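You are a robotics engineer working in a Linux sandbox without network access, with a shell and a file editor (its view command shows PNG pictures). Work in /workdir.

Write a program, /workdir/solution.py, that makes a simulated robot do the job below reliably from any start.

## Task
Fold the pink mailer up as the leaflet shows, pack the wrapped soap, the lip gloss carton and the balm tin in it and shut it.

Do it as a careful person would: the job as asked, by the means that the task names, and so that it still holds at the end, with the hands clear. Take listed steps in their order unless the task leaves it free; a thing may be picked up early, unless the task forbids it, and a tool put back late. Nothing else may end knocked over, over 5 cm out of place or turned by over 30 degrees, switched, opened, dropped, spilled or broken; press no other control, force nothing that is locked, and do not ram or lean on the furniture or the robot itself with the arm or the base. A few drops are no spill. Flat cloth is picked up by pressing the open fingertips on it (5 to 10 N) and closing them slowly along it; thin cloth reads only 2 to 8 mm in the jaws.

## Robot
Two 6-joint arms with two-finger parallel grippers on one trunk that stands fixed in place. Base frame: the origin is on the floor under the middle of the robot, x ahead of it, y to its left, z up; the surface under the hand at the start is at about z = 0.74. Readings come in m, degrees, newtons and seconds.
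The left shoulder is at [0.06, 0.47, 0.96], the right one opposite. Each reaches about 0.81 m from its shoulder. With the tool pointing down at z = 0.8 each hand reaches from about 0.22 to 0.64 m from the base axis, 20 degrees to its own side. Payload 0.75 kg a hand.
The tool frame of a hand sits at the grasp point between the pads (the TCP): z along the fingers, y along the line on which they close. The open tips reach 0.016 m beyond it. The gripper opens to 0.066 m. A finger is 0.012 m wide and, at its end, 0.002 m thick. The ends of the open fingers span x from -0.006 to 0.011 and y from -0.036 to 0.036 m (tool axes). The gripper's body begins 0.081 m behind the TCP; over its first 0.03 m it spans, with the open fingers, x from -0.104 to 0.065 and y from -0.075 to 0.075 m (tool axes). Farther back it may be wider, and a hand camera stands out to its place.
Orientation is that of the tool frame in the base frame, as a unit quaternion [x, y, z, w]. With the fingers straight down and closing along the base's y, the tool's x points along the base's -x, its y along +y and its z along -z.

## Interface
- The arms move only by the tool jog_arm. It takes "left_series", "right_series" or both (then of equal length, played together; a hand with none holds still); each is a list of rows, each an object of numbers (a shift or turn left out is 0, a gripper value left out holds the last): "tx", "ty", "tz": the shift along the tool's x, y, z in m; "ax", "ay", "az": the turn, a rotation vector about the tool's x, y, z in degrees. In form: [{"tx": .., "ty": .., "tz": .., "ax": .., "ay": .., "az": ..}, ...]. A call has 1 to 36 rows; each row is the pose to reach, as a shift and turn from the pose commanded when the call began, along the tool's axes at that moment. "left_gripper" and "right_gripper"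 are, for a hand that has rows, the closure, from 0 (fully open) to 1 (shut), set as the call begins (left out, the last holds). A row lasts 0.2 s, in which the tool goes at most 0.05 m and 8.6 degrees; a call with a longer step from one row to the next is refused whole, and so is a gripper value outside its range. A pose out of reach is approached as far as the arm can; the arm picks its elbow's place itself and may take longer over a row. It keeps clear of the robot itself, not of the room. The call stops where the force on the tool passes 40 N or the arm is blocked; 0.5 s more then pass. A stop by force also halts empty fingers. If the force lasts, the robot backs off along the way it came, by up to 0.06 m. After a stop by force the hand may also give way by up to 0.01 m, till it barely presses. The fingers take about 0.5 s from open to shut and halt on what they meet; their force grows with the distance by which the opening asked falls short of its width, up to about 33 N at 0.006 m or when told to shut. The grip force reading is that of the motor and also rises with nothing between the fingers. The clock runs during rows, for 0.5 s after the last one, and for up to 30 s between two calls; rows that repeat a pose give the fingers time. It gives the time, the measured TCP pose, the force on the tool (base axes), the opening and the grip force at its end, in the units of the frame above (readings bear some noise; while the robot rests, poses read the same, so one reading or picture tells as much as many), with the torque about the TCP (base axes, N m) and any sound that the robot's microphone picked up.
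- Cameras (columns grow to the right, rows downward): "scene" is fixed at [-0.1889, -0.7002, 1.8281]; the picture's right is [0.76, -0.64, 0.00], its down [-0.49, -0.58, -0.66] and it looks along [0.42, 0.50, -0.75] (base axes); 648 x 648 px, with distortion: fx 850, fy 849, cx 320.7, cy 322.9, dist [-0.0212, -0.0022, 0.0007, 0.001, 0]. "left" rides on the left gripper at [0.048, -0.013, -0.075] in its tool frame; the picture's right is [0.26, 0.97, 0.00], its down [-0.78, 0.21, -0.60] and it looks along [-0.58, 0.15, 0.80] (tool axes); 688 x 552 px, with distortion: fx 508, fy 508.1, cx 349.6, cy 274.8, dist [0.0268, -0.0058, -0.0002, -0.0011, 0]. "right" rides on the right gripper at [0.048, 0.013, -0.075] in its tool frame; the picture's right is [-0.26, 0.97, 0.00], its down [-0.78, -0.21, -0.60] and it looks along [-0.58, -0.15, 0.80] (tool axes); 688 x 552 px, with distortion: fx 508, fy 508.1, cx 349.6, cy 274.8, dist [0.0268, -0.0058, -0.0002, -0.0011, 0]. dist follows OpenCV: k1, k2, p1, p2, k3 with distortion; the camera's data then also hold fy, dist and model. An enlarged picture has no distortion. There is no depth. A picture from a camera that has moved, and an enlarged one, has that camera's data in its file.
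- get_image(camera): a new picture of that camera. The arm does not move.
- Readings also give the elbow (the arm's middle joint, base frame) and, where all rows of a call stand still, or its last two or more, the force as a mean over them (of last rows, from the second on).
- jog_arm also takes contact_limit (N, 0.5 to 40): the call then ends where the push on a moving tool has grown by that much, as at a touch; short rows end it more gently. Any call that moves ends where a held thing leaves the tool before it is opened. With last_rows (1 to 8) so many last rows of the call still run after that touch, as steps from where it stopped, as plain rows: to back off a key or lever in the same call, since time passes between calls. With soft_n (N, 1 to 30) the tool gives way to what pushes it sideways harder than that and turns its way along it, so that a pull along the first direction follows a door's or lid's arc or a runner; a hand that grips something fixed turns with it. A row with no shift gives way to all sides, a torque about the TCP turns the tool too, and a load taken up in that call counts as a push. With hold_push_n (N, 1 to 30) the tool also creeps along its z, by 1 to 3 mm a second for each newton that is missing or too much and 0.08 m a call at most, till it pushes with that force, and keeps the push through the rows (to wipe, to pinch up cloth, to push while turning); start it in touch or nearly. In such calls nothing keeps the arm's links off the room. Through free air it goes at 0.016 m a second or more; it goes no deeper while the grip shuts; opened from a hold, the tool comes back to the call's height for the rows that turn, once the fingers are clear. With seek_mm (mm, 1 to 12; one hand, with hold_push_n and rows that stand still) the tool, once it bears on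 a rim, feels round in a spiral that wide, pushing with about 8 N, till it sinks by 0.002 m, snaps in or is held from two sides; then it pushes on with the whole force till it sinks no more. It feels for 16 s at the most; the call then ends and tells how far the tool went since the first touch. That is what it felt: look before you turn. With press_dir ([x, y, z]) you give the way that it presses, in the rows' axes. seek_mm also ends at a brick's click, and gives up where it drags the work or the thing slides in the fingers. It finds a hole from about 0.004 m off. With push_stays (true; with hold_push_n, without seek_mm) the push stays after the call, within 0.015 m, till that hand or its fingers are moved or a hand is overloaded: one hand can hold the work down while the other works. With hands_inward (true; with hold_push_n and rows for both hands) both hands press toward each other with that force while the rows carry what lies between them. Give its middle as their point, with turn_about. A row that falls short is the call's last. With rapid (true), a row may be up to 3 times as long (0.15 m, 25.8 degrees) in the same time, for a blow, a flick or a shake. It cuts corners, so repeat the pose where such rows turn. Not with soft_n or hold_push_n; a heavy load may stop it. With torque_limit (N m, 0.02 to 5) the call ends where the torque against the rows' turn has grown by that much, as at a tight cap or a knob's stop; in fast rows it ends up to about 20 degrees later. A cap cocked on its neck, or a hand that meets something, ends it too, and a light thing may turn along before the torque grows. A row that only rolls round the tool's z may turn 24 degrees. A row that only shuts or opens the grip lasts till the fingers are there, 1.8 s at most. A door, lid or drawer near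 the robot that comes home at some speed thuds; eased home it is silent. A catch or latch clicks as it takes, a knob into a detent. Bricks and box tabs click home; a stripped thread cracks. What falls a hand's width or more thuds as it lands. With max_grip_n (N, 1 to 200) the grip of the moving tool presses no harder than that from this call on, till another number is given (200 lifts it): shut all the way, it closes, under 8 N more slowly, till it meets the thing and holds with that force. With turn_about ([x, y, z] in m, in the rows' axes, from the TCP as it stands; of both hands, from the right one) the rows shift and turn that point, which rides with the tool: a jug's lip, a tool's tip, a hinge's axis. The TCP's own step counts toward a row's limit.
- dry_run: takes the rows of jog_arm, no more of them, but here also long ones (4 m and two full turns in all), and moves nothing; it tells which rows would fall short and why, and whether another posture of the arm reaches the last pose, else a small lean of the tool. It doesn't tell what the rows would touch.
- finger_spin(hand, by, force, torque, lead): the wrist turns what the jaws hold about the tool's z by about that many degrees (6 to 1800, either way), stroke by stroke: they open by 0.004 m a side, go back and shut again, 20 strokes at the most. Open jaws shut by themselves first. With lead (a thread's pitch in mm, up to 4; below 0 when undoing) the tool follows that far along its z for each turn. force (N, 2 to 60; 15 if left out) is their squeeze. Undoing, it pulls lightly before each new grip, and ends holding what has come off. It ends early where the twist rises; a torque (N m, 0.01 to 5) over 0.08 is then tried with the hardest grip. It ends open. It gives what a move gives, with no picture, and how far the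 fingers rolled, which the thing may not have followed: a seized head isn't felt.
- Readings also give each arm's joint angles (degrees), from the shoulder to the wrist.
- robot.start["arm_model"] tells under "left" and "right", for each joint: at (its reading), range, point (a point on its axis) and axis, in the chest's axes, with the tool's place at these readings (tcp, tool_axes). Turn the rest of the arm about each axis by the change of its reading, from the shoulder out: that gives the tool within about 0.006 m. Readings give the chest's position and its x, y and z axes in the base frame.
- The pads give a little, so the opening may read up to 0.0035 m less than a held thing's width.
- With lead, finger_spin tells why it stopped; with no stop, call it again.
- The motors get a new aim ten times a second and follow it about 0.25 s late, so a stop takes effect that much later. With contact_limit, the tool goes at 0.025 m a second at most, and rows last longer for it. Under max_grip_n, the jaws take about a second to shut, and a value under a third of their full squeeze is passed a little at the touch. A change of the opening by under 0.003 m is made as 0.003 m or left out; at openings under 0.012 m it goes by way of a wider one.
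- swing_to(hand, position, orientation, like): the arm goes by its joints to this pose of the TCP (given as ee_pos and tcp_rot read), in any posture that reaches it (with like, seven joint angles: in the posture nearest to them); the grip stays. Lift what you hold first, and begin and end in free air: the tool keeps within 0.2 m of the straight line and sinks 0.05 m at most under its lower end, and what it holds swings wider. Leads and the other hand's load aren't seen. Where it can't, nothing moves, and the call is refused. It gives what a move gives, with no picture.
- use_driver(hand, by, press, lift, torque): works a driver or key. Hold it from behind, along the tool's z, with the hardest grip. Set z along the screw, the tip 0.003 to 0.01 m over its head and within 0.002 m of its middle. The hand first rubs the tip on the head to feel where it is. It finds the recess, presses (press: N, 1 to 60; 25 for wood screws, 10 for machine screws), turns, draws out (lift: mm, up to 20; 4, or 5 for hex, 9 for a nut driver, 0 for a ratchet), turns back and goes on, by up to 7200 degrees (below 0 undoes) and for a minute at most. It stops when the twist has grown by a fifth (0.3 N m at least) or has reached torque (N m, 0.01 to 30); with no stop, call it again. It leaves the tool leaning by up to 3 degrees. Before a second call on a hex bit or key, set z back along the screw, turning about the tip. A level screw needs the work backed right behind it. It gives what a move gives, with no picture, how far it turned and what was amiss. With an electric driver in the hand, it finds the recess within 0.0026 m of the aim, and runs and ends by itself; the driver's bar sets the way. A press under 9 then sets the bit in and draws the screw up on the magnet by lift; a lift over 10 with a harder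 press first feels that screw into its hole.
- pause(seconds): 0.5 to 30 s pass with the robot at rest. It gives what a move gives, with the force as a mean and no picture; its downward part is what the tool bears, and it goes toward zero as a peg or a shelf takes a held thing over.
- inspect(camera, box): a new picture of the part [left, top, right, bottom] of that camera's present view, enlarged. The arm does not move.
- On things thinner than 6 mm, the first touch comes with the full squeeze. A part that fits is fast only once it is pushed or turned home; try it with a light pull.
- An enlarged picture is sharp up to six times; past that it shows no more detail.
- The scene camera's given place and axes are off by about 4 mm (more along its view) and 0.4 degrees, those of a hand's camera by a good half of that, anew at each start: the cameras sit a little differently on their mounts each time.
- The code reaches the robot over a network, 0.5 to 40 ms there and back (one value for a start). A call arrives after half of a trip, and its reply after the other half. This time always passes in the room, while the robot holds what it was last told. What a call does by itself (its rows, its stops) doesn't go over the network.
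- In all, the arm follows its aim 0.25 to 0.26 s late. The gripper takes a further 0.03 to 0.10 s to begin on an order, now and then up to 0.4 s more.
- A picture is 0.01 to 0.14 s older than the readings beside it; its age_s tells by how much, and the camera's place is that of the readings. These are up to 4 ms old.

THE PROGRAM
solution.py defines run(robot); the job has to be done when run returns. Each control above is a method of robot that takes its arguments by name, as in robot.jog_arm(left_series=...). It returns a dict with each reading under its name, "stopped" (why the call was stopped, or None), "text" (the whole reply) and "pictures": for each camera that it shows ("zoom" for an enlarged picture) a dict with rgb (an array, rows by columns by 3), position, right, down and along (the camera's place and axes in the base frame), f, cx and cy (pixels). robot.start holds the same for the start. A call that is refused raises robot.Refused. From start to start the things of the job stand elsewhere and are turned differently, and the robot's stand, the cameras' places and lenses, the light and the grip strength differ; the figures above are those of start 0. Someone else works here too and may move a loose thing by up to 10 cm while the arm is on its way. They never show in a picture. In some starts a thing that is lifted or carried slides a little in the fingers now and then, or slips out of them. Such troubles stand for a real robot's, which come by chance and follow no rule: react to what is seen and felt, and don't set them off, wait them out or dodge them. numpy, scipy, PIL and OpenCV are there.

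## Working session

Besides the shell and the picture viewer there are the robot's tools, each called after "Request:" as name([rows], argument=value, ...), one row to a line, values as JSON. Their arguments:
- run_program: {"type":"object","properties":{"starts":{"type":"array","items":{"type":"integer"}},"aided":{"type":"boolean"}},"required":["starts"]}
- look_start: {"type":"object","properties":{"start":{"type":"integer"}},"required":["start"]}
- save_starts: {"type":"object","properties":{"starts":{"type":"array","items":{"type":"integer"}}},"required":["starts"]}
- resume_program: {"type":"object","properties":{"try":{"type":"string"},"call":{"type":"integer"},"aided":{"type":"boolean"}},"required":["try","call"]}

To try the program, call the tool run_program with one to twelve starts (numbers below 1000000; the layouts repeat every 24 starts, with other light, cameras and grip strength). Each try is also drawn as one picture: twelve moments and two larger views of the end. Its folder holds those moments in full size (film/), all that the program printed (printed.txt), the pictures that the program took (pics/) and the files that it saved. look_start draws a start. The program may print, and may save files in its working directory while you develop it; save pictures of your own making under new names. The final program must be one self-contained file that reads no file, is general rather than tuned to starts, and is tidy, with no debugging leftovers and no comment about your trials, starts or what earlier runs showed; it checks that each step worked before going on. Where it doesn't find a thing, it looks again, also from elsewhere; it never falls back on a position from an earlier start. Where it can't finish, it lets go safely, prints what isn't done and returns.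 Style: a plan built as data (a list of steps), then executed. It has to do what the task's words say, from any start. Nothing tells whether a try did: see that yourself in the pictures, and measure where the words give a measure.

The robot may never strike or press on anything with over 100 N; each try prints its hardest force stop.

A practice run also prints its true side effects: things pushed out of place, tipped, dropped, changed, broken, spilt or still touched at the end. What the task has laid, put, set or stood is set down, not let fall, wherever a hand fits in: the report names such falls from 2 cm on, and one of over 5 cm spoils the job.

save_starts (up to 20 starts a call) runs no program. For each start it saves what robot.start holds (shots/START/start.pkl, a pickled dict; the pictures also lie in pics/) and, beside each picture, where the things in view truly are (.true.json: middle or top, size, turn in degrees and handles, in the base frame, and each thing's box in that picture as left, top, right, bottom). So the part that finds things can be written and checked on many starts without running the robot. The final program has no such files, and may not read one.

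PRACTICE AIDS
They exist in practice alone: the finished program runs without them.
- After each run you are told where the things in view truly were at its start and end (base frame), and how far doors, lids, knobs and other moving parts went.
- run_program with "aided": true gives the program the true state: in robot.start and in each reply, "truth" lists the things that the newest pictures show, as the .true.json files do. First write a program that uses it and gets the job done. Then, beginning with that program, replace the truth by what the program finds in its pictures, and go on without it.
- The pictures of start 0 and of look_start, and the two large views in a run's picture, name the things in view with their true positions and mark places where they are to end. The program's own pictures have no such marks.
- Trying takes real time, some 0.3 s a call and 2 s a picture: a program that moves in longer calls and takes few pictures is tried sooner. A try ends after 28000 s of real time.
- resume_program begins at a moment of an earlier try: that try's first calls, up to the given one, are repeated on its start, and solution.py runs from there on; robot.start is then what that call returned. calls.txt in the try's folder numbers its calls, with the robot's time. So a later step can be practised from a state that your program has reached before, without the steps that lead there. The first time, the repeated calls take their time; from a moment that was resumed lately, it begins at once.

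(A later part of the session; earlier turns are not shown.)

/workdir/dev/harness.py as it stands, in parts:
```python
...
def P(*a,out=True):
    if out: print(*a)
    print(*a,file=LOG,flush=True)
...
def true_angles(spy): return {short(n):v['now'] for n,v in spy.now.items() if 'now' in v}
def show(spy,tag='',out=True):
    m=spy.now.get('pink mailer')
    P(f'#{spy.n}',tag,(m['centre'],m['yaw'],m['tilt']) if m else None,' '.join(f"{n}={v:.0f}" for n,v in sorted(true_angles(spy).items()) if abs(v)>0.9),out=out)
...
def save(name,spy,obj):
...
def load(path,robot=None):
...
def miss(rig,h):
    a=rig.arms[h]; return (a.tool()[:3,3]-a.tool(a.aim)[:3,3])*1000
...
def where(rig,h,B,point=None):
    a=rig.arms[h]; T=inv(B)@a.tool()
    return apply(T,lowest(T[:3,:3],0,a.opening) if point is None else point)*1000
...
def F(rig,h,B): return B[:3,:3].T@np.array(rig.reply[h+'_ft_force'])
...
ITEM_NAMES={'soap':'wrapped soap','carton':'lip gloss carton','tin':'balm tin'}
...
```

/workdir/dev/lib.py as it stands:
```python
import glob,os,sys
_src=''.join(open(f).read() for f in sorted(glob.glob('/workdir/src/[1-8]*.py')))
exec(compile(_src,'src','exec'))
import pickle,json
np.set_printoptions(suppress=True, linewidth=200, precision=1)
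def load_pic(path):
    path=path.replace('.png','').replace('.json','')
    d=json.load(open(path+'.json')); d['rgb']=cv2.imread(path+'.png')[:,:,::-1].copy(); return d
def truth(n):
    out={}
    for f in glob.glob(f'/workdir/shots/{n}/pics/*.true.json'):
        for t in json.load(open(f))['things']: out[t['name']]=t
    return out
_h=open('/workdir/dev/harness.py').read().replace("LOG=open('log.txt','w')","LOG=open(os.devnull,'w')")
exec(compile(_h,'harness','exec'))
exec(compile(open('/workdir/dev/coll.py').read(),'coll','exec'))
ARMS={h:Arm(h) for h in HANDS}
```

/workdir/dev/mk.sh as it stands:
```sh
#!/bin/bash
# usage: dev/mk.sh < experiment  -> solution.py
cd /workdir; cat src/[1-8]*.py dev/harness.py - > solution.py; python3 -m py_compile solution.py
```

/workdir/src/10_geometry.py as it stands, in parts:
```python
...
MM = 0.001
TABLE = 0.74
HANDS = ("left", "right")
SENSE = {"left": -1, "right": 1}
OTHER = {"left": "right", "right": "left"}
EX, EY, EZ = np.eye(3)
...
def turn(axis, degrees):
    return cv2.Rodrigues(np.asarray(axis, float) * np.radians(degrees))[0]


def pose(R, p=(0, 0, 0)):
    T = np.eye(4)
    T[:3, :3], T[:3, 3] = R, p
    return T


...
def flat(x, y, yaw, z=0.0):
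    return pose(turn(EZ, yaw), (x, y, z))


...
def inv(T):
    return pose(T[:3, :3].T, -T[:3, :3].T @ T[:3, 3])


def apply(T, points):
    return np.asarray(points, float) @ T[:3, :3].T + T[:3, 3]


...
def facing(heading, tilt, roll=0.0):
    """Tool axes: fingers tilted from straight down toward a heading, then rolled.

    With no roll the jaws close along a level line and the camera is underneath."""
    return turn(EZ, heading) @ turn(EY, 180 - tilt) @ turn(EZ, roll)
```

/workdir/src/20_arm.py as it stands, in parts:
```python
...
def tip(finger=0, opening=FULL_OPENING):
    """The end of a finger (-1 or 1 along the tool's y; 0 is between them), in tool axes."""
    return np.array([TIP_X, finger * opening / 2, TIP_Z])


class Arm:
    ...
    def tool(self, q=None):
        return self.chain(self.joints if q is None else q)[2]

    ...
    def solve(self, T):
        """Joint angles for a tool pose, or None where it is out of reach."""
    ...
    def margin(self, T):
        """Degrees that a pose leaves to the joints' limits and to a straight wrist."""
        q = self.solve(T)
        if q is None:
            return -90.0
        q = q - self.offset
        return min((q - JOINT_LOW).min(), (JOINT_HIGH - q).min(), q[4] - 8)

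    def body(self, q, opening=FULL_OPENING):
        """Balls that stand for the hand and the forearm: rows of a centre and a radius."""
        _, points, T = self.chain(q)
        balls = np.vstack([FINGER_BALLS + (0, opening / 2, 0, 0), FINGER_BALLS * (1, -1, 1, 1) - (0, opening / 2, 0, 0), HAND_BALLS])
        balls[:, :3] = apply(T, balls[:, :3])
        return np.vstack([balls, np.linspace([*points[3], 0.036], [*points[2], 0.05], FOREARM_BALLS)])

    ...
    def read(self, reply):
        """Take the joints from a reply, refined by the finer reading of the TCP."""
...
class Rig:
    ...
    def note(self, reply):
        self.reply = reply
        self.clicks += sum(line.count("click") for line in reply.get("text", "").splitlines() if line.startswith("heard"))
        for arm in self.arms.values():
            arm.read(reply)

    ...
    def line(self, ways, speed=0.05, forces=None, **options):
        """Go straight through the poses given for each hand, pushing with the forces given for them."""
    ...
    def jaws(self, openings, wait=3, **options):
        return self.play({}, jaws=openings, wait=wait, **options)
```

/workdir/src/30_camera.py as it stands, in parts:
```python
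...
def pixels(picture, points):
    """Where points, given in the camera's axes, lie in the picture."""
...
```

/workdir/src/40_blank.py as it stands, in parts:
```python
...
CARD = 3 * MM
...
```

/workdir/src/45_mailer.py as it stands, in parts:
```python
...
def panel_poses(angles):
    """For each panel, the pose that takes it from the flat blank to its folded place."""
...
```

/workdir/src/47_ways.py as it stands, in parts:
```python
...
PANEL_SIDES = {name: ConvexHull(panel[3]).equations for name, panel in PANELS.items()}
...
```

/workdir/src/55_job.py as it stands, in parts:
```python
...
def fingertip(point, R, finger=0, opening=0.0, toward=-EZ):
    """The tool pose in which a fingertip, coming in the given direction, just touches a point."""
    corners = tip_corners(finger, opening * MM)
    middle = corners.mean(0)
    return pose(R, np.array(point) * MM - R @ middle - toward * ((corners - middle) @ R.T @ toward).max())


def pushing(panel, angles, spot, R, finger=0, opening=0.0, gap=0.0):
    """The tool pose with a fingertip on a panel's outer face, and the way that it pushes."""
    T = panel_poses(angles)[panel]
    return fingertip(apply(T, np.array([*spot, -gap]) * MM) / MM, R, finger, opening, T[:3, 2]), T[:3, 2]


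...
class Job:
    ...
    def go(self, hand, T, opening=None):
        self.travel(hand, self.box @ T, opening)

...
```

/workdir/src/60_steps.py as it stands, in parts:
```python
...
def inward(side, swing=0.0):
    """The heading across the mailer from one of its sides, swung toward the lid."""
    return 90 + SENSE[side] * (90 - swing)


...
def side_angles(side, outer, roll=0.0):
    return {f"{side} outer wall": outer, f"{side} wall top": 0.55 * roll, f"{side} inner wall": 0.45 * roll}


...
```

```bash
cd /workdir; cat > /tmp/t.py <<'E'
exec(open('/workdir/dev/lib.py').read())
B=flat(0.37,0.11,-88,TABLE)
rng=np.random.default_rng(0)
def pgap(balls,panels):
    c,r=balls[:,:3],balls[:,3]; g=[c[:,2]-TABLE]
    for name,T in panels.items():
        p,s=apply(inv(T),c),PANEL_SIDES[name]
        be=np.maximum((p[:,:2]@s[:,:2].T+s[:,2]).max(-1),0); g.append(np.hypot(be,p[:,2]-CARD/2)-CARD/2)
    return (np.min(g,0)-r).min()
for side,holder,sense in (('right','left',1),('left','right',-1)):
    ang={'front wall':88,'back wall':88,**{f'{s} {w} ear':88 for s in HANDS for w in('front','back')},**side_angles('right',90,180)}
    if side=='left': ang.update(side_angles('left',90,180))
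    panels={n:B@T for n,T in panel_poses(ang).items() if not(n.startswith(side) and ('wall' in n or 'ear' in n)) and n!='floor'}
    a,b=ARMS[holder],ARMS[side]
    def ev(x,croll):
        vc,lean,h,vp,sw,tilt,roll=x
        C=B@fingertip((sense*91,vc,h),turn(EX,lean)@facing(inward(side),0,croll*sense))
        G=B@fingertip((sense*88,vp,68),facing(inward(holder,sw),tilt,roll))
        m=min(a.margin(G),b.margin(C))
        if m<0: return -100+m,None
        A=a.body(a.solve(G),0); Cb=b.body(b.solve(C),0.009)
        g=(np.linalg.norm(A[:,None,:3]-Cb[:,:3],axis=2)-A[:,3,None]-Cb[:,3]).min()*1000
        r=(g,pgap(A,panels)*1000,pgap(Cb,panels)*1000,m)
        return min(r[0],r[1]+3,r[2]+3,m),r
    lo=np.array([-40,-10,12,-50,-60,0,-180]); hi=np.array([40,50,35,45,100,70,180])
    for croll in (90,-90):
      for rep in range(3):
        X=rng.uniform(lo,hi,(500,7)); s=[ev(x,croll)[0] for x in X]; x=X[np.argmax(s)]; best=max(s)
        for k in range(1200):
            y=np.clip(x+rng.normal(size=7)*(hi-lo)*0.1*rng.random()**2,lo,hi); v=ev(y,croll)[0]
            if v>best: best,x=v,y
        print(side,croll,x.round(),np.round(ev(x,croll)[1]))
E
time python3 /tmp/t.py
```

```text
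right 90 [ 39.  16.  33. -36.  77.  64. -76.] [ 0.  1. -7. 10.]
right 90 [-35.  13.  26.   4.   8.  64.  71.] [ 4.  1.  1. 17.]
right 90 [ 40.  17.  21. -50.  48.  70. -75.] [ 4. -1. -9.  9.]
right -90 [ 18.  15.  28. -43.  18.  67. -46.] [7. 4. 4. 8.]
right -90 [   3.    6.   35.  -50.   20.   59. -112.] [4. 1. 1. 5.]
right -90 [ 40.  46.  12.  44.  17.  19. -75.] [ -6. -10.   1.  12.]
left 90 [-13.  32.  23.  10.  12.  60. -73.] [5. 2. 2. 6.]
left 90 [ 39.  16.  29. -41.  31.  64.  85.] [-4. -5. -8.  5.]
left 90 [-32.  22.  33.  -0.  10.  69. -88.] [ 6. 10.  3.  6.]
left -90 [-23.  -7.  15. -50.  47.  68. -10.] [8. 6. 5. 8.]
left -90 [-33.  17.  21.  22.  18.  69. 155.] [-5. -8. -8.  5.]
left -90 [  -4.   31.   35.   30.   22.   70. -106.] [ 3. -0. 11.  5.]
real	0m17.528s
user	0m16.493s
sys	0m0.145s
```

```bash
cd /workdir; for r in 043 044 045 046 047; do echo == $r; cat runs/${r}_start9/printed.txt | grep -v 'CK\|hardest' | sed 's/l[a-z]*=[-0-9]* //g' | cut -c1-210 | tail -22; done
```

```text
== 043
#218 out l:m[-2 -1 -0] op30 r:m[ 3 -2  0] op24 box(0,-0,0,z1,t0) bw=86 fw=87 rrow=90 rwto=70
#222 touch l:m[-2 -1  0] op30 r:m[ 3 -1  2] op0 box(0,1,1,z0,t0) 
#223 10 l:m[-2 -1  0] op30 r:m[ 3 -1 -0] op0 box(0,1,1,z1,t0) 
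#224 20 l:m[-2 -1  0] op30 r:m[ 3 -1 -0] op0 box(0,1,1,z1,t0) 
#225 30 l:m[-2 -1  1] op30 r:m[ 3 -1 -0] op0 box(0,1,1,z1,t0) 
['stopped', 'text', 'time_s', 'chest position', 'chest axes', 'truth', 'pictures'] ght_grasp_force: 19.8
right_joint angles: [62.3, 49.8, 0.0, 57.9, -15.2, 62.7, 66.4]
right_elbow: [0.184, -0.2329, 1.108]
right joints allow a turn about the tool's z of: [110.0, -240.0]
chest position: [-0.0001, -0.0001, 0.9602]
chest axes: [[1.0, 0.0, 0.0004], [0.0, 1.0, 0.0], [-0.0004, 0.0, 1.0]]
#226 off l:m[-2 -1  1] op30 r:m[ 3 -1  2] op0 box(0,1,1,z0,t0) 
== 044
== 045
low 89.8 69.6 109.0 89.6 None 87.0 85.9 op 24.0 0.1 [ 2. -2.  1.] [0.378, 0.113, 0.743]
7N 89.9 69.4 109.3 89.6 None 87.0 85.6 op 10.200000000000001 4.9 [ 1. -2. -0.] [0.378, 0.112, 0.743]
14N 90.0 70.1 110.0 89.6 None 87.0 85.5 op 8.3 17.9 [ 1. -2. -0.] [0.378, 0.113, 0.743]
full 90.0 70.2 109.9 89.6 None 87.0 85.5 op 8.3 17.6 [ 1. -2. -0.] [0.378, 0.113, 0.743]
open 89.8 69.5 109.0 89.5 None 86.9 85.3 op 22.4 0.1 [ 1. -2. -1.] [0.379, 0.112, 0.742]
high 14N 90.0 70.0 110.0 89.6 None 86.9 85.2 op 8.6 12.6 [ 0. -1.  4.] [0.381, 0.114, 0.742]
NOTE 225 ['heard: click, click']
drag 90.0 80.5 99.9 89.6 None 87.6 86.8 op 9.0 14.0 [ 1. -0.  7.] [0.383, 0.113, 0.741]
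tilt+ 89.7 80.5 99.9 89.5 None 87.6 87.0 op 9.0 13.6 [3. 0. 6.] [0.383, 0.113, 0.748]
tilt- 90.4 80.5 99.9 90.0 None 87.7 87.2 op 9.299999999999999 14.8 [1. 0. 4.] [0.383, 0.113, 0.741]
open 89.6 80.5 98.7 89.5 None 87.7 87.3 op 21.8 0.0 [ 2. -0.  4.] [0.383, 0.113, 0.742]
== 046
#210 alone l:m[ 1  0 -1] op30 r:m[ 3 -2 -5] op56 box(-1,2,0,z0,t0) 
#216 shut l:m[-1  2  2] op30 r:m[-1 -2  7] op9 box(0,4,0,z1,t0) fw=87 riw=109 row=90 rwto=71
NOTE 220 ['heard: click, click']
#220 14 l:m[-1  2  3] op30 r:m[-0 -1  4] op9 box(0,5,0,z1,t0) bw=87 riw=100 rwto=81
#224 24 l:m[-1  2  4] op30 r:m[ 1 -4 -4] op9 box(2,-1,0,z1,t0) riw=97 rwto=83
#231 ridge l:m[-1  2  4] op30 r:m[ 3 -1 -2] op0 box(3,-2,0,z4,t2) riw=85 rwto=95
#233 7 roll_side done l:m[-1  2  5] op30 r:m[ 1 -2 -1] op0 box(8,-2,-1,z1,t0) 
#238 lifted l:m[-1  2  5] op30 r:m[ 1 -1  1] op2 box(1,-2,-0,z21,t11) 
#241 down l:m[ 1 -1 -1] op0 r:m[ 2 -3 -2] op2 box(1,-3,-0,z0,t0) fw=90 rwto=94
#242 50 l:m[ 0 -1  0] op0 r:m[ 2 -3 -2] op2 box(1,-3,-0,z0,t0) low=42
#243 90 l:m[-2 -0 -1] op0 r:m[ 3 -2 -2] op2 box(2,-1,-1,z1,t0) bw=85 lwto=3
#246 open l:m[0 1 3] op65 r:m[ 3 -1 -2] op2 box(3,-0,-2,z1,t0) bw=86 lwto=6
#247 60 l:m[-0  0 -0] op66 r:m[ 3 -1 -2] op2 box(3,-0,-2,z0,t0) lwto=42
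#248 100 l:m[-2 -0 -2] op66 r:m[ 3 -1 -2] op2 box(3,-0,-2,z0,t0) bw=88 lwto=90
#249 115 l:m[-3 -0 -1] op56 r:m[ 3 -1 -2] op2 box(3,-0,-2,z0,t0) low=87
#252 alone l:m[-2 -1 -3] op56 r:m[ 1 -2 -1] op30 box(2,-1,-1,z0,t0) lwto=92
#258 shut l:m[5 2 7] op9 r:m[ 3 -2 -1] op30 box(2,3,-0,z1,t0) lwto=72
NOTE 262 ['heard: click, click']
#262 14 l:m[3 2 9] op9 r:m[ 3 -3 -1] op30 box(1,3,-0,z0,t0) bw=89 lwto=80
#266 24 l:m[2 1 9] op9 r:m[ 4 -3 -1] op30 box(-0,5,-0,z0,t0) lwto=81
#273 ridge l:m[ 0  0 -0] op0 r:m[ 4 -4 -1] op30 box(2,7,-0,z1,t0) lwto=85
#275 8 roll_side done l:m[ 1  1 -0] op0 r:m[ 4 -4 -0] op30 box(0,7,1,z0,t0) 
== 047
#283 9 turn_mailer done l:m[ 0  2 -0] op40 r:m[-2 -5  0] op30 box(0,1,-1,z0,t0) bw=89 rlwi=-1
#288 gripped l:m[-0  2 -1] op40 r:m[-0 -0 -1] op47 box(0,1,0,z0,t0) fw=90 riw=86 row=90 rwto=94
#290 over l:m[-1  2 -0] op40 r:m[ 0 -2 -1] op47 box(0,1,0,z0,t0) 
#291 down l:m[-1  2 -0] op40 r:m[-1 -0  3] op48 box(0,1,0,z0,t0) 
#293 out l:m[-1  2 -0] op40 r:m[-1 -2  1] op54 box(0,1,0,z0,t0) 
#293 10 pack done l:m[-1  2 -0] op40 r:m[-1 -2  1] op54 box(0,1,0,z0,t0) 
#298 gripped l:m[-1  2  0] op40 r:m[-0 -1 -2] op37 box(0,0,-0,z0,t0) 
#300 over l:m[-1  2  0] op40 r:m[ 1 -2  0] op0 box(0,0,-0,z0,t0) 
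#301 down l:m[-1  2  1] op40 r:m[ 2 -1  2] op0 box(-1,-0,-0,z0,t0) 
#303 out l:m[-1  2  1] op40 r:m[-0 -1  1] op29 box(-3,-0,-0,z0,t0) 
#303 11 pack done l:m[-1  2  1] op40 r:m[-0 -1  1] op29 box(-3,-0,-0,z0,t0) 
#308 gripped l:m[-1  2  2] op40 r:m[ 1  0 -1] op46 box(-0,-0,-0,z0,t0) 
#310 over l:m[-1  2  2] op40 r:m[ 0 -2  0] op46 box(-0,-0,-0,z0,t0) 
#311 down l:m[-1  2  2] op40 r:m[-1 -1  1] op46 box(-0,-0,-0,z0,t0) 
#313 out l:m[-1  2  2] op40 r:m[-1 -2  1] op55 box(-0,-0,-0,z0,t0) 
#313 12 pack done l:m[-1  2  2] op40 r:m[-1 -2  1] op55 box(-0,-0,-0,z0,t0) 
soap [-49.  -4.  12.] 90 0
carton [ 221. -367.   15.] 78 0
tin [30. -5. 11.] 74 0
soap [-49.  -3.  12.] 90 0
carton [ 223. -365.   15.] 78 0
tin [30. -5. 11.] 74 0
```

```bash
cd /workdir; cat >> dev/harness.py <<'E'
def peek(job,hand,target,heading,tilt,away=0.2,roll=0,half=70):
    """put a hand camera to look at a point (mm, box frame) and take a zoom"""
    arm=job.rig.arms[hand]; R=facing(heading,tilt,roll); sight=R@arm.camera[:3,2]
    T=pose(R,np.array(target)*MM-away*sight-R@arm.camera[:3,3]); job.go(hand,T,opening=66)
def snap(job,hand,target,half=70):
    arm=job.rig.arms[hand]; p=job.rig.robot.start['pictures'][hand] if hand in job.rig.robot.start.get('pictures',{}) else dict(f=508,cx=349.6,cy=274.8)
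    c=pixels(p,apply(inv(arm.tool()@arm.camera)@job.box,np.array(target)*MM))
    return job.rig.robot.inspect(camera=hand,box=[int(x) for x in (c[0]-half,c[1]-half*0.8,c[0]+half,c[1]+half*0.8)])
E
dev/mk.sh < <(cat /tmp/roll.py; cat <<'E'
def run(robot):
    spy,job=load('056_start0/ck_b.pkl',robot)
    side,holder,sense='right','left',1
    def axes(tilt, lean): return turn(EX, lean) @ facing(inward(side), tilt, 90 * sense)
    def astride(opening, height): return fingertip((sense * (96.5 - opening / 2), -5, height), axes(0, 22))
    job.angles.update(side_angles(side,90,180),**{'front wall':83})
    peek(job,'left',(86,25,3),5,28,0.24); snap(job,'left',(86,28,3)); show(spy,'a')
    save('c',spy,job)
    for op in (12,15):
        job.line(side, astride(11, 12), opening=op, forces=-3*EZ, wait=3); snap(job,'left',(86,28,3)); job.note(op); show(spy,op)
    job.line(side, astride(11, 9), opening=0, max_grip_n=3, forces=-3*EZ, wait=8); snap(job,'left',(86,28,3)); job.note('slow'); show(spy,'slow')
    job.line(side, astride(11, 9), opening=0, max_grip_n=3, forces=-3*EZ, wait=8); snap(job,'left',(86,28,3)); job.note('slow'); show(spy,'slow')
E
)
```

```text
(no output)
```

Request:
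resume_program(try="056_start0", call=231, aided=true)

```text
start 0: the program ran to its end; ended at 568 s after 10 calls; force stops 0; side effects: gift right side is still touched; gift right inner is still touched; picture: runs/058_start0/film.png
truly, at the start (base frame, m): pink mailer middle [0.354, 0.098, 0.741], turned -117.0 degrees; wrapped soap middle [0.373, -0.42, 0.755], turned -180.0 degrees; pink mailer inside top [0.357, 0.096, 0.743], turned -117.0 degrees; lip gloss carton middle [0.372, -0.335, 0.755], turned -180.0 degrees; project board middle [0.372, -0.335, 0.743], turned -180.0 degrees; pink mailer right outer wall middle [0.298, -0.014, 0.741], turned to -0.0 degrees (shut 90.0, open 0.0); pink mailer right wall top middle [0.282, -0.045, 0.741], turned to 0.0 degrees (shut 90.0, open 0.0); pink mailer right front ear middle [0.222, 0.034, 0.741], turned to -0.0 degrees (shut 90.0, open 0.0); pink mailer right inner wall middle [0.267, -0.076, 0.741], turned to 0.0 degrees (shut 90.0, open 0.0); pink mailer right back ear middle [0.381, -0.046, 0.741], turned to 0.0 degrees (shut 90.0, open 0.0); pink mailer front wall middle [0.273, 0.138, 0.741], turned to 0.0 degrees (shut 90.0, open 0.0); pink mailer back wall middle [0.435, 0.057, 0.741], turned to -0.0 degrees (shut 90.0, open 0.0); pink mailer right lid wing middle [0.468, -0.077, 0.741], turned to 0.0 degrees (shut 90.0, open 0.0); pink mailer lid middle [0.514, 0.017, 0.741], turned to -0.0 degrees (shut 90.0, open 0.0); pink mailer left outer wall middle [0.41, 0.209, 0.741], turned to -0.0 degrees (shut 90.0, open 0.0); pink mailer left front ear middle [0.326, 0.241, 0.741], turned to -0.0 degrees (shut 90.0, open 0.0)
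truly, at the end (base frame, m): pink mailer middle [0.375, 0.111, 0.741], turned -87.0 degrees; wrapped soap middle [0.373, -0.42, 0.755], turned -180.0 degrees; lip gloss carton middle [0.372, -0.335, 0.755], turned -180.0 degrees; balm tin middle [0.372, -0.255, 0.754], turned -180.0 degrees; pink mailer right outer wall middle [0.379, 0.018, 0.773], turned to 90.0 degrees (shut 90.0, open 0.0); pink mailer right inner wall middle [0.379, 0.024, 0.776], turned to 111.0 degrees (shut 90.0, open 0.0); pink mailer right front ear middle [0.342, 0.02, 0.775], turned to 89.6 degrees (shut 90.0, open 0.0); pink mailer right wall top middle [0.379, 0.021, 0.806], turned to 69.0 degrees (shut 90.0, open 0.0); pink mailer right back ear middle [0.416, 0.023, 0.775], turned to 89.6 degrees (shut 90.0, open 0.0); pink mailer left front ear middle [0.334, 0.199, 0.775], turned to 90.6 degrees (shut 90.0, open 0.0); pink mailer left back ear middle [0.407, 0.205, 0.775], turned to 84.7 degrees (shut 90.0, open 0.0); pink mailer front wall middle [0.312, 0.108, 0.772], turned to 82.8 degrees (shut 90.0, open 0.0); pink mailer back wall middle [0.438, 0.114, 0.773], turned to 82.8 degrees (shut 90.0, open 0.0); pink mailer left outer wall middle [0.369, 0.236, 0.741], turned to -0.0 degrees (shut 90.0, open 0.0); pink mailer lid middle [0.449, 0.115, 0.861], turned to 0.1 degrees (shut 90.0, open 0.0); pink mailer left lid wing middle [0.446, 0.22, 0.861], turned to -4.6 degrees (shut 90.0, open 0.0)
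truly, parts that move: pink mailer right outer wall turns from 90 (shut) to 0 (open) degrees: -0 at the start, -0 to 90 on the way, 90 at the end; pink mailer right wall top turns from 90 (shut) to 0 (open) degrees: 0 at the start, 0 to 69.7 on the way, 69 at the end; pink mailer right front ear turns from 90 (shut) to 0 (open) degrees: -0 at the start, -0 to 89.6 on the way, 89.6 at the end; pink mailer right inner wall turns from 90 (shut) to 0 (open) degrees: 0 at the start, 0 to 111 on the way, 111 at the end; pink mailer right back ear turns from 90 (shut) to 0 (open) degrees: 0 at the start, 0 to 89.6 on the way, 89.6 at the end; pink mailer front wall turns from 90 (shut) to 0 (open) degrees: 0 at the start, 0 to 82.9 on the way, 82.8 at the end; pink mailer back wall turns from 90 (shut) to 0 (open) degrees: -0 at the start, -0 to 82.9 on the way, 82.8 at the end; pink mailer right lid wing turns from 90 (shut) to 0 (open) degrees: 0 at the start, 0 to 1.2 on the way, 1.2 at the end
#233 a ([0.373, 0.112, 0.742], -87.0, 0) bw=83 fw=83 lbe=85 lfe=91 llwi=-5 rbe=90 rfe=90 riw=110 row=90 rwto=70
#235 12 l:m[-0  0 -1] op66 r:m[ 1 -1 -1] op11 box(2,4,1,z0,t0) bw=83 fw=83 lbe=85 lfe=91 llwi=-5 rbe=90 rfe=90 riw=109 row=90 rwto=69
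#235 12 ([0.373, 0.109, 0.741], -87.0, 0) bw=83 fw=83 lbe=85 lfe=91 llwi=-5 rbe=90 rfe=90 riw=109 row=90 rwto=69
#237 15 l:m[-0  0 -1] op66 r:m[ 0 -1 -2] op15 box(4,4,1,z0,t0) riw=106
#237 15 ([0.373, 0.107, 0.741], -87.0, 0) bw=83 fw=83 lbe=85 lfe=91 llwi=-5 rbe=90 rfe=90 riw=106 row=90 rwto=68
#239 slow l:m[ 1  1 -1] op66 r:m[-1 -0 -0] op8 box(-0,5,1,z0,t0) riw=111
#239 slow ([0.374, 0.111, 0.741], -87.0, 0) bw=83 fw=83 lbe=85 lfe=91 llwi=-5 rbe=90 rfe=90 riw=111 row=90 rwto=69
#241 slow l:m[ 1  1 -1] op66 r:m[-1  1 -1] op9 box(-0,6,1,z0,t0) 
#241 slow ([0.375, 0.111, 0.741], -87.0, 0) bw=83 fw=83 lbe=85 lfe=91 llwi=-5 rbe=90 rfe=90 riw=111 row=90 rwto=69
```

```bash
cd /workdir; cat dev/mont.py; ls runs/058_start0/pics/*.png; python3 dev/mont.py /tmp/m.png 2 $(ls runs/058_start0/pics/*zoom.png | tail -5 | head -4)
```

```text
import sys,cv2,numpy as np
def mont(files,out,cols,w=None):
    ims=[cv2.imread(f) if isinstance(f,str) else f for f in files]
    if w: ims=[cv2.resize(i,(w,int(i.shape[0]*w/i.shape[1])),interpolation=cv2.INTER_AREA) for i in ims]
    H=max(i.shape[0] for i in ims);W=max(i.shape[1] for i in ims)
    rows=(len(ims)+cols-1)//cols
    M=np.zeros((rows*H,cols*W,3),np.uint8)
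    for k,i in enumerate(ims):
        M[k//cols*H:k//cols*H+i.shape[0],k%cols*W:k%cols*W+i.shape[1]]=i
    cv2.imwrite(out,M)
if __name__=='__main__':
    mont(sys.argv[4:],sys.argv[1],int(sys.argv[2]),int(sys.argv[3]) or None)
runs/058_start0/pics/280_zoom.png
runs/058_start0/pics/282_zoom.png
runs/058_start0/pics/284_zoom.png
runs/058_start0/pics/286_zoom.png
runs/058_start0/pics/288_zoom.pngTraceback (most recent call last):
  File "/workdir/dev/mont.py", line 12, in <module>
    mont(sys.argv[4:],sys.argv[1],int(sys.argv[2]),int(sys.argv[3]) or None)
                                                   ~~~^^^^^^^^^^^^^
ValueError: invalid literal for int() with base 10: 'runs/058_start0/pics/280_zoom.png'
```

```bash
cd /workdir; python3 dev/mont.py /tmp/m.png 2 600 runs/058_start0/pics/28{0,4,6,8}_zoom.png
```

```text
(no output)
```

View /tmp/m.png

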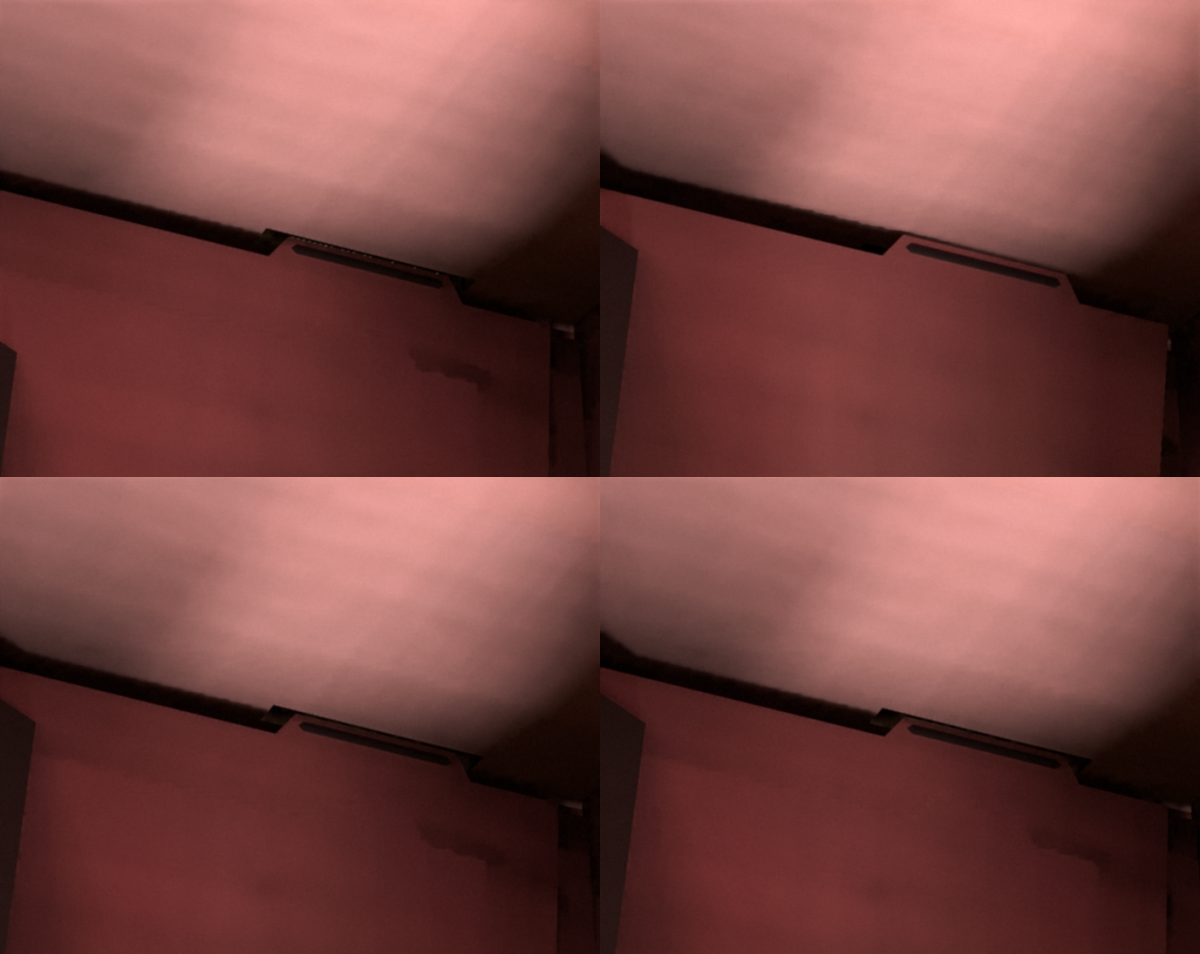

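```bash
cd /workdir; dev/mk.sh < <(cat /tmp/roll.py; cat <<'E'
def run(robot):
    spy,job=load('057_start0/ck_c.pkl',robot)
    side,holder,sense='right','left',1
    def axes(tilt, lean): return turn(EX, lean) @ facing(inward(side), tilt, 90 * sense)
    def astride(opening, height, v=-5): return fingertip((sense * (96.5 - opening / 2), v, height), axes(0, 22))
    def st(t):
        a=spy.now; P(t,where(job.rig,side,job.box),job.rig.reply[side+'_grasp_force'],job.rig.arms[side].opening*1000,F(job.rig,side,job.box),{k:v for k,v in true_angles(spy).items() if k in('bw','rwto','riw')})
    job.line(side, astride(11, 16), opening=18, forces=np.zeros(3), wait=1); st('open')
    job.line(side, astride(11, 36)); st('up')
    job.jaws(side, 0, max_grip_n=200, wait=4); st('shut')
    for f in (8,14,20,26,32):
        job.line(side, astride(11, 32), forces=-f * EZ, speed=0.02, wait=3); st(f)
        if job.rig.clicks: break
E
)
```

```text
(no output)
```

Request:
resume_program(try="057_start0", call=244, aided=true)

```text
start 0: the program ran to its end; ended at 594 s after 8 calls; force stops 0; side effects: gift front is still touched; gift left front ear is still touched; gift right side is still touched; gift right inner is still touched; picture: runs/059_start0/film.png
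truly, at the start (base frame, m): pink mailer middle [0.354, 0.098, 0.741], turned -117.0 degrees; wrapped soap middle [0.373, -0.42, 0.755], turned -180.0 degrees; pink mailer inside top [0.357, 0.096, 0.743], turned -117.0 degrees; lip gloss carton middle [0.372, -0.335, 0.755], turned -180.0 degrees; project board middle [0.372, -0.335, 0.743], turned -180.0 degrees; pink mailer right outer wall middle [0.298, -0.014, 0.741], turned to -0.0 degrees (shut 90.0, open 0.0); pink mailer right wall top middle [0.282, -0.045, 0.741], turned to 0.0 degrees (shut 90.0, open 0.0); pink mailer right front ear middle [0.222, 0.034, 0.741], turned to -0.0 degrees (shut 90.0, open 0.0); pink mailer right inner wall middle [0.267, -0.076, 0.741], turned to 0.0 degrees (shut 90.0, open 0.0); pink mailer right back ear middle [0.381, -0.046, 0.741], turned to 0.0 degrees (shut 90.0, open 0.0); pink mailer front wall middle [0.273, 0.138, 0.741], turned to 0.0 degrees (shut 90.0, open 0.0); pink mailer back wall middle [0.435, 0.057, 0.741], turned to -0.0 degrees (shut 90.0, open 0.0); pink mailer right lid wing middle [0.468, -0.077, 0.741], turned to 0.0 degrees (shut 90.0, open 0.0); pink mailer lid middle [0.514, 0.017, 0.741], turned to -0.0 degrees (shut 90.0, open 0.0); pink mailer left outer wall middle [0.41, 0.209, 0.741], turned to -0.0 degrees (shut 90.0, open 0.0); pink mailer left front ear middle [0.326, 0.241, 0.741], turned to -0.0 degrees (shut 90.0, open 0.0)
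truly, at the end (base frame, m): pink mailer middle [0.368, 0.106, 0.742], turned -89.0 degrees; wrapped soap middle [0.373, -0.42, 0.755], turned -180.0 degrees; lip gloss carton middle [0.372, -0.335, 0.755], turned -180.0 degrees; balm tin middle [0.372, -0.255, 0.754], turned -180.0 degrees; pink mailer right inner wall middle [0.37, 0.019, 0.776], turned to 110.0 degrees (shut 90.0, open 0.0); pink mailer right outer wall middle [0.37, 0.013, 0.773], turned to 90.3 degrees (shut 90.0, open 0.0); pink mailer left front ear middle [0.312, 0.169, 0.772], turned to 172.0 degrees (shut 90.0, open 0.0); pink mailer right wall top middle [0.37, 0.016, 0.806], turned to 70.1 degrees (shut 90.0, open 0.0); pink mailer right front ear middle [0.338, 0.015, 0.771], turned to 89.8 degrees (shut 90.0, open 0.0); pink mailer front wall middle [0.31, 0.105, 0.773], turned to 91.2 degrees (shut 90.0, open 0.0); pink mailer left outer wall middle [0.366, 0.231, 0.742], turned to 0.8 degrees (shut 90.0, open 0.0); pink mailer left back ear middle [0.401, 0.199, 0.774], turned to 84.8 degrees (shut 90.0, open 0.0); pink mailer left wall top middle [0.365, 0.266, 0.743], turned to 0.9 degrees (shut 90.0, open 0.0); pink mailer right lid wing middle [0.436, 0.002, 0.862], turned to 1.2 degrees (shut 90.0, open 0.0); pink mailer back wall middle [0.429, 0.107, 0.773], turned to 86.2 degrees (shut 90.0, open 0.0); pink mailer left inner wall middle [0.364, 0.3, 0.744], turned to 0.9 degrees (shut 90.0, open 0.0)
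truly, parts that move: pink mailer right outer wall turns from 90 (shut) to 0 (open) degrees: -0 at the start, -0 to 90.3 on the way, 90.3 at the end; pink mailer right wall top turns from 90 (shut) to 0 (open) degrees: 0 at the start, 0 to 70.1 on the way, 70.1 at the end; pink mailer right front ear turns from 90 (shut) to 0 (open) degrees: -0 at the start, -0 to 89.8 on the way, 89.8 at the end; pink mailer right inner wall turns from 90 (shut) to 0 (open) degrees: 0 at the start, 0 to 112 on the way, 110 at the end; pink mailer right back ear turns from 90 (shut) to 0 (open) degrees: 0 at the start, 0 to 0 on the way, 0 at the end; pink mailer front wall turns from 90 (shut) to 0 (open) degrees: 0 at the start, 0 to 91.3 on the way, 91.2 at the end; pink mailer back wall turns from 90 (shut) to 0 (open) degrees: -0 at the start, -0 to 90 on the way, 86.2 at the end; pink mailer right lid wing turns from 90 (shut) to 0 (open) degrees: 0 at the start, 0 to 1.2 on the way, 1.2 at the end
open [90.3 -9.9 17.8] 0.7 18.0 [15.1 -7.7  4.5] {'riw': 103.3, 'rwto': 67.2, 'bw': 86.8}
up [ 91.3 -10.5  31.6] 1.4 18.2 [-2.3  1.5 -9.5] {'riw': 102.8, 'rwto': 65.8, 'bw': 86.4}
shut [94.4 -7.2 33. ] 33.2 8.3 [-2.8  3.9 -9.9] {'riw': 112.0, 'rwto': 68.0, 'bw': 86.2}
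8 [94.7 -9.6 24.7] 32.8 8.3 [ 4.6 -1.8  6.6] {'riw': 110.2, 'rwto': 69.8, 'bw': 86.2}
14 [94.6 -9.6 24.6] 33.2 8.3 [ 3.  -0.7 11.6] {'riw': 110.2, 'rwto': 69.9, 'bw': 86.2}
20 [94.7 -9.6 24.5] 33.2 8.3 [ 0.7 -0.  17.6] {'riw': 110.2, 'rwto': 69.9, 'bw': 86.2}
26 [94.6 -9.5 24.3] 33.0 8.3 [-11.1   5.6  22.3] {'riw': 110.2, 'rwto': 69.9, 'bw': 86.2}
32 [94.6 -9.6 24.3] 32.9 8.3 [-7.7  5.7 23. ] {'riw': 110.0, 'rwto': 70.1, 'bw': 86.2}
```

```bash
cd /workdir; cat > /tmp/t.py <<'E'
exec(open('/workdir/dev/lib.py').read())
B=flat(0.37,0.11,-88,TABLE)
rng=np.random.default_rng(0)
def pgap(balls,panels):
    c,r=balls[:,:3],balls[:,3]; g=[c[:,2]-TABLE]
    for name,T in panels.items():
        p,s=apply(inv(T),c),PANEL_SIDES[name]
        be=np.maximum((p[:,:2]@s[:,:2].T+s[:,2]).max(-1),0); g.append(np.hypot(be,p[:,2]-CARD/2)-CARD/2)
    return (np.min(g,0)-r).min()
def bgap(A,C): return (np.linalg.norm(A[:,None,:3]-C[:,:3],axis=2)-A[:,3,None]-C[:,3]).min()*1000
def case(side):
    holder,sense=OTHER[side],SENSE[side]
    ang={'front wall':88,'back wall':88,**{f'{s} {w} ear':88 for s in HANDS for w in('front','back')},**side_angles('right',90,180)}
    if side=='left': ang.update(side_angles('left',90,180))
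    panels={n:B@T for n,T in panel_poses(ang).items() if not(n.startswith(side) and ('wall' in n or 'ear' in n)) and n!='floor'}
    a,b=ARMS[holder],ARMS[side]
    def ev(x):
        v,sw0,t0,r0,sw1,t1,r1,ts,ls,th,lh,vs=x
        R=turn(EX,ls)@facing(inward(side),ts,90*sense); f=int(np.sign(-sense*R[0,1]))
        S0=B@pushing(f"{side} inner wall",side_angles(side,90,100),(sense*205,vs),R,f,60)[0]
        R=turn(EX,lh)@facing(inward(side),th,90*sense)
        S1=B@pose(R,np.array([sense*87,vs,68])*MM-R@(tip(f,0.029)-(0,0,0.010)))
        H0=B@pushing(f"{side} inner wall",side_angles(side,90,100),(sense*210,v),facing(inward(holder,sw0),t0,r0*sense))[0]
        H1=B@pushing(f"{side} inner wall",side_angles(side,90,180),(sense*210,v),facing(inward(holder,sw1),t1,r1*sense))[0]
        m=min(b.margin(S0),b.margin(S1),a.margin(H0),a.margin(H1))
        if m<0: return -100+m,None
        s0,s1,h0,h1=b.body(b.solve(S0),.06),b.body(b.solve(S1),.029),a.body(a.solve(H0),0),a.body(a.solve(H1),0)
        k=np.r_[1:5,6:len(h1)]
        r=(bgap(s0,h0),bgap(s1,h1),bgap(s1,h0),pgap(s0,panels)*1000,pgap(s1,panels)*1000,pgap(h0,panels)*1000,pgap(h1[k],panels)*1000,m)
        return min(r)-abs(r0-r1)/30,r
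    return ev
lo=np.array([-35,-20,10,-180,-20,30,-180,20,0,50,0,-8]); hi=np.array([30,60,60,180,60,60,180,36,25,62,20,8])
evs=[case(s) for s in HANDS]
def f(x): return min(e(x)[0] for e in evs)
for rep in range(5):
    X=rng.uniform(lo,hi,(300,12)); X[:,6]=X[:,3]; s=[f(x) for x in X]; x=X[np.argmax(s)]; best=max(s)
    for k in range(1500):
        y=np.clip(x+rng.normal(size=12)*(hi-lo)*0.1*rng.random()**2,lo,hi); v=f(y)
        if v>best: best,x=v,y
    print(x.round(),*[np.round(e(x)[1]) for e in evs])
E
time python3 /tmp/t.py
```

```text
[-13.  20.  40. 123.  15.  48. 120.  30.  23.  59.  18.   0.] [ 2. 16. 34.  3. 25. 24.  2.  2.] [ 2. 16. 34.  3. 25. 28.  2.  5.]
[ -18.   29.   29. -153.   14.   41. -153.   30.   17.   60.    6.    8.] [-8. 14. 39. -8. 26. 22. -8.  0.] [-8. 14. 39. -8. 26. 22. -8.  8.]
[  9.  19.  50. 101.  24.  50. 101.  23.  18.  51.  13.   2.] [ 1.  3. 33.  1. 18.  4.  5.  1.] [ 1.  3. 33.  1. 18. 11.  5. 14.]
[ -12.   52.   52. -160.   19.   41. -164.   21.    0.   58.   18.    1.] [ 9. 14. 35. -7. 24.  6. -7.  0.] [ 9. 14. 35. -7. 24.  6. -7.  4.]
[-17. -12.  44. 128.  10.  54. 123.  30.  21.  61.  12.   7.] [12. 27. 39. -2. 25.  2. -2.  0.] [12. 27. 39. -2. 25.  2. -2.  8.]
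real	0m56.998s
user	0m53.625s
sys	0m0.224s
```

```bash
cd /workdir; cat > /tmp/t.py <<'E'
exec(open('/workdir/dev/lib.py').read())
import itertools
B=flat(0.37,0.11,-88,TABLE)
def pgap(balls,panels):
    c,r=balls[:,:3],balls[:,3]; g=[c[:,2]-TABLE]
    for name,T in panels.items():
        p,s=apply(inv(T),c),PANEL_SIDES[name]
        be=np.maximum((p[:,:2]@s[:,:2].T+s[:,2]).max(-1),0); g.append(np.hypot(be,p[:,2]-CARD/2)-CARD/2)
    return (np.min(g,0)-r).min()*1000
def bgap(A,C): return (np.linalg.norm(A[:,None,:3]-C[:,:3],axis=2)-A[:,3,None]-C[:,3]).min()*1000
for th in (45,50,55,60):
  for lh in (0,10,20):
    out=[]
    for side in HANDS:
        sense=SENSE[side]; b=ARMS[side]
        R=turn(EX,lh)@facing(inward(side),th,90*sense); f=int(np.sign(-sense*R[0,1]))
        S1=B@pose(R,np.array([sense*87,0,68])*MM-R@(tip(f,0.029)-(0,0,0.010)))
        ang={'front wall':88,'back wall':88}
        panels={n:B@T for n,T in panel_poses(ang).items() if 'lid' in n or 'tuck' in n}
        out+=[b.margin(S1),pgap(b.body(b.solve(S1),.029),panels)]
    print('hook',th,lh,np.round(out))
res=[]
for v,sw,t,r in itertools.product((-30,-20,-10,0,10),(0,12,24,36),(28,35,42,49),range(-180,180,15)):
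    out=[]
    for side in HANDS:
        holder,sense=OTHER[side],SENSE[side]; a,b=ARMS[holder],ARMS[side]
        ang={'front wall':88,'back wall':86,**{f'{s} {w} ear':88 for s in HANDS for w in('front','back')},**side_angles('right',90,180)}
        if side=='left': ang.update(side_angles('left',90,180))
        panels={n:B@T for n,T in panel_poses(ang).items() if not(n.startswith(side) and ('wall' in n or 'ear' in n)) and n!='floor'}
        R=turn(EX,10)@facing(inward(side),55,90*sense); f=int(np.sign(-sense*R[0,1]))
        S1=B@pose(R,np.array([sense*87,0,68])*MM-R@(tip(f,0.029)-(0,0,0.010))); s1=b.body(b.solve(S1),.029)
        for roll in (120,180):
            H=B@pushing(f"{side} inner wall",side_angles(side,90,roll),(sense*212,v),facing(inward(holder,sw),t,r*sense))[0]
            m=a.margin(H)
            if m<5: out.append((-99,-99,m)); break
            h=a.body(a.solve(H),0); out.append((bgap(h,s1),pgap(h,panels),m))
        if m<5: break
    o=np.min(out,0); res.append((min(o[0],o[1]+3,o[2]),v,sw,t,r,o.round()))
for x in sorted(res,key=lambda x:-x[0])[:14]: print(x)
E
time python3 /tmp/t.py
```

```text
hook 45 0 [33. 16. 25. 16.]
hook 45 10 [28. 11. 16. 11.]
hook 45 20 [27. 11.  9. 11.]
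hook 50 0 [38. 21. 25. 21.]
hook 50 10 [34. 17. 19. 17.]
hook 50 20 [34. 16. 15. 16.]
hook 55 0 [38. 26. 24. 26.]
hook 55 10 [39. 23. 24. 23.]
hook 55 20 [38. 21. 22. 21.]
hook 60 0 [35. 26. 22. 26.]
hook 60 10 [36. 27. 24. 27.]
hook 60 20 [36. 25. 24. 25.]
(np.float64(-99.0), -30, 0, 28, -180, array([-99., -99.,   2.]))
(np.float64(-99.0), -30, 0, 28, -165, array([-99., -99.,   2.]))
(np.float64(-99.0), -30, 0, 28, -150, array([-99., -99.,   2.]))
(np.float64(-99.0), -30, 0, 28, -135, array([-99., -99.,   1.]))
(np.float64(-99.0), -30, 0, 28, -120, array([-99., -99.,   1.]))
(np.float64(-99.0), -30, 0, 28, -105, array([-99., -99.,   1.]))
(np.float64(-99.0), -30, 0, 28, -90, array([-99., -99.,   0.]))
(np.float64(-99.0), -30, 0, 28, -75, array([-99., -99.,   0.]))
(np.float64(-99.0), -30, 0, 28, -60, array([-99., -99.,   0.]))
(np.float64(-99.0), -30, 0, 28, -45, array([-99., -99.,  -0.]))
(np.float64(-99.0), -30, 0, 28, -30, array([-99., -99.,  -0.]))
(np.float64(-99.0), -30, 0, 28, -15, array([-99., -99.,  -0.]))
(np.float64(-99.0), -30, 0, 28, 0, array([-99., -99.,   0.]))
(np.float64(-99.0), -30, 0, 28, 15, array([-99., -99.,   0.]))
real	0m4.533s
user	0m4.114s
sys	0m0.145s
```

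```bash
cd /workdir; cat > /tmp/b.py <<'E'
exec(open('/workdir/dev/lib.py').read())
for n in range(24):
    t=truth(n); b=t['project board']; m=t['pink mailer']
    c=np.array([(sx*b['size'][0]/2,sy*b['size'][1]/2) for sx in(-1,1) for sy in(-1,1)])@turn(EZ,b['yaw'])[:2,:2].T+b['centre'][:2]
    k=c[:,1].argmax()
    print(n,'blank',m['centre'][:2],m['yaw'],'board',b['centre'][:2],b['yaw'],'top corner',(c[k]*1000).round(),'items y',[t[v]['centre'][1] for v in ITEM_NAMES.values() if v in t])
E
python3 /tmp/b.py; sed -i 's/B=flat(0.37,0.11,-88,TABLE)/B=flat(0.36,0.08,-88,TABLE)/; s/(28,35,42,49)/(35,42,49,55)/' /tmp/t.py; python3 /tmp/t.py | tail -14
```

```text
0 blank [0.354, 0.098] -117.0 board [0.372, -0.335] -180.0 top corner [ 442. -205.] items y [-0.42, -0.335]
1 blank [0.353, 0.077] -77.0 board [0.434, -0.311] -4.0 top corner [ 373. -176.] items y [-0.227, -0.311, -0.391]
2 blank [0.41, 0.28] -64.0 board [0.531, -0.157] -133.0 top corner [484. -17.] items y [-0.215, -0.157, -0.103]
3 blank [0.409, 0.287] -56.0 board [0.465, -0.171] 170.0 top corner [419. -31.] items y [-0.255, -0.171, -0.092]
4 blank [0.365, 0.237] -61.0 board [0.366, -0.218] -158.0 top corner [382. -71.] items y [-0.297, -0.218, -0.144]
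5 blank [0.3, 0.141] -105.0 board [0.358, -0.277] 17.0 top corner [ 387. -132.] items y [-0.195, -0.277, -0.353]
6 blank [0.371, 0.141] -87.0 board [0.515, -0.168] 86.0 top corner [390. -89.] items y [-0.163, -0.168, -0.174]
7 blank [0.384, 0.16] -77.0 board [0.487, -0.234] 28.0 top corner [488. -86.] items y [-0.159, -0.234, -0.305]
8 blank [0.32, 0.16] -73.0 board [0.396, -0.169] 88.0 top corner [269. -95.] items y [-0.167, -0.169, -0.171]
9 blank [0.357, 0.155] -78.0 board [0.381, -0.32] 53.0 top corner [ 319. -186.] items y [-0.269, -0.32, -0.369]
10 blank [0.323, 0.198] -59.0 board [0.395, -0.28] 111.0 top corner [ 491. -168.] items y [-0.311, -0.28, -0.251]
11 blank [0.411, 0.129] -59.0 board [0.459, -0.263] 81.0 top corner [ 342. -174.] items y [-0.249, -0.263, -0.275]
12 blank [0.287, 0.268] -61.0 board [0.34, -0.178] -158.0 top corner [356. -31.] items y [-0.256, -0.178, -0.103]
13 blank [0.29, 0.147] -63.0 board [0.403, -0.315] -161.0 top corner [ 427. -169.] items y [-0.395, -0.315, -0.239]
14 blank [0.355, 0.141] -57.0 board [0.442, -0.21] -169.0 top corner [486. -69.] items y [-0.294, -0.21, -0.132]
(np.float64(5.708035709525575), -20, 12, 42, 105, array([14.,  3.,  6.]))
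(np.float64(5.695758169830896), -10, 12, 42, 105, array([6., 5., 6.]))
(np.float64(4.180698328951204), -20, 0, 42, 0, array([9., 1., 5.]))
(np.float64(3.6429356693231427), -10, 12, 42, 90, array([4., 1., 7.]))
(np.float64(3.4791643119854383), 10, 12, 49, 75, array([4., 0., 6.]))
(np.float64(1.014127700959413), -10, 12, 42, 15, array([ 8., -2.,  7.]))
(np.float64(0.3579115190726805), 0, 12, 42, 0, array([12., -3.,  6.]))
(np.float64(0.17254050234298646), -20, 0, 42, 15, array([ 7., -3.,  5.]))
(np.float64(0.06055383315170593), -30, 0, 49, 120, array([27., -3.,  5.]))
(np.float64(0.05518416548368288), -20, 0, 49, 0, array([15., -3.,  6.]))
(np.float64(-0.3417822826708777), 0, 12, 42, 105, array([-0.,  5.,  6.]))
(np.float64(-1.2020338753371096), 0, 12, 49, 75, array([ 5., -4.,  6.]))
(np.float64(-1.4940122680318906), 0, 12, 49, 0, array([17., -4.,  7.]))
(np.float64(-1.5476151242089538), -30, 12, 35, -75, array([13., -5.,  6.]))Traceback (most recent call last):
  File "/tmp/b.py", line 3, in <module>
    t=truth(n); b=t['project board']; m=t['pink mailer']
                  ~^^^^^^^^^^^^^^^^^
KeyError: 'project board'
```

```bash
cd /workdir; cat > /tmp/hook.py <<'E'
def tools(job,spy,side):
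    sense,holder=SENSE[side],OTHER[side]
    def axes(tilt, lean): return turn(EX, lean) @ facing(inward(side), tilt, 90 * sense)
    def astride(opening, height, v=-5): return fingertip((sense * (96.5 - opening / 2), v, height), axes(0, 22))
    def hook(t,s=30,lean=22):
        R=axes(t,lean); f=int(np.sign(-sense*R[0,1])); op=max(9.5,(9.5+s*np.sin(np.radians(t)))/np.cos(np.radians(t))-0.095*s)
        return pose(R,np.array([sense*86,-17,67.5])*MM-R@(tip(f,(op+0.19*s*(t>5))*MM)-(0,0,s*MM)))
    def st(t):
        m=spy.now.get('pink mailer',{})
        P(spy.n,t,(job.box[:3,:3].T@miss(job.rig,side)).round(),job.rig.reply[side+'_grasp_force'],round(job.rig.arms[side].opening*1000,1),F(job.rig,side,job.box).round(),{k:v for k,v in true_angles(spy).items() if k in('bw','fw',side[0]+'wto',side[0]+'iw',side[0]+'ow')},m.get('centre'))
    return axes,astride,hook,st
E
dev/mk.sh < <(cat /tmp/roll.py /tmp/hook.py; cat <<'E'
def run(robot):
    spy,job=load('056_start0/ck_a.pkl',robot)
    side='right'; axes,astride,hook,st=tools(job,spy,side)
    for opening, height in ((46, 38), (36, 32), (26, 32), (17, 34)):
        job.line(side, astride(opening, height), opening=opening, forces=-3 * EZ, wait=1); st(opening)
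    job.line(side, hook(0), opening=0, max_grip_n=12, forces=-3 * EZ, wait=5); st('shut')
    save('b',spy,job)
    job.line(side, hook(0), forces=-12 * EZ, wait=1); st('down')
    for t,f in ((8,12),(16,12),(24,14),(32,16),(40,16),(40,22),(40,28)):
        job.line(side, hook(t), forces=-f * EZ, speed=0.03, wait=2); st((t,f))
        if job.rig.clicks: break
E
)
```

```text
(no output)
```

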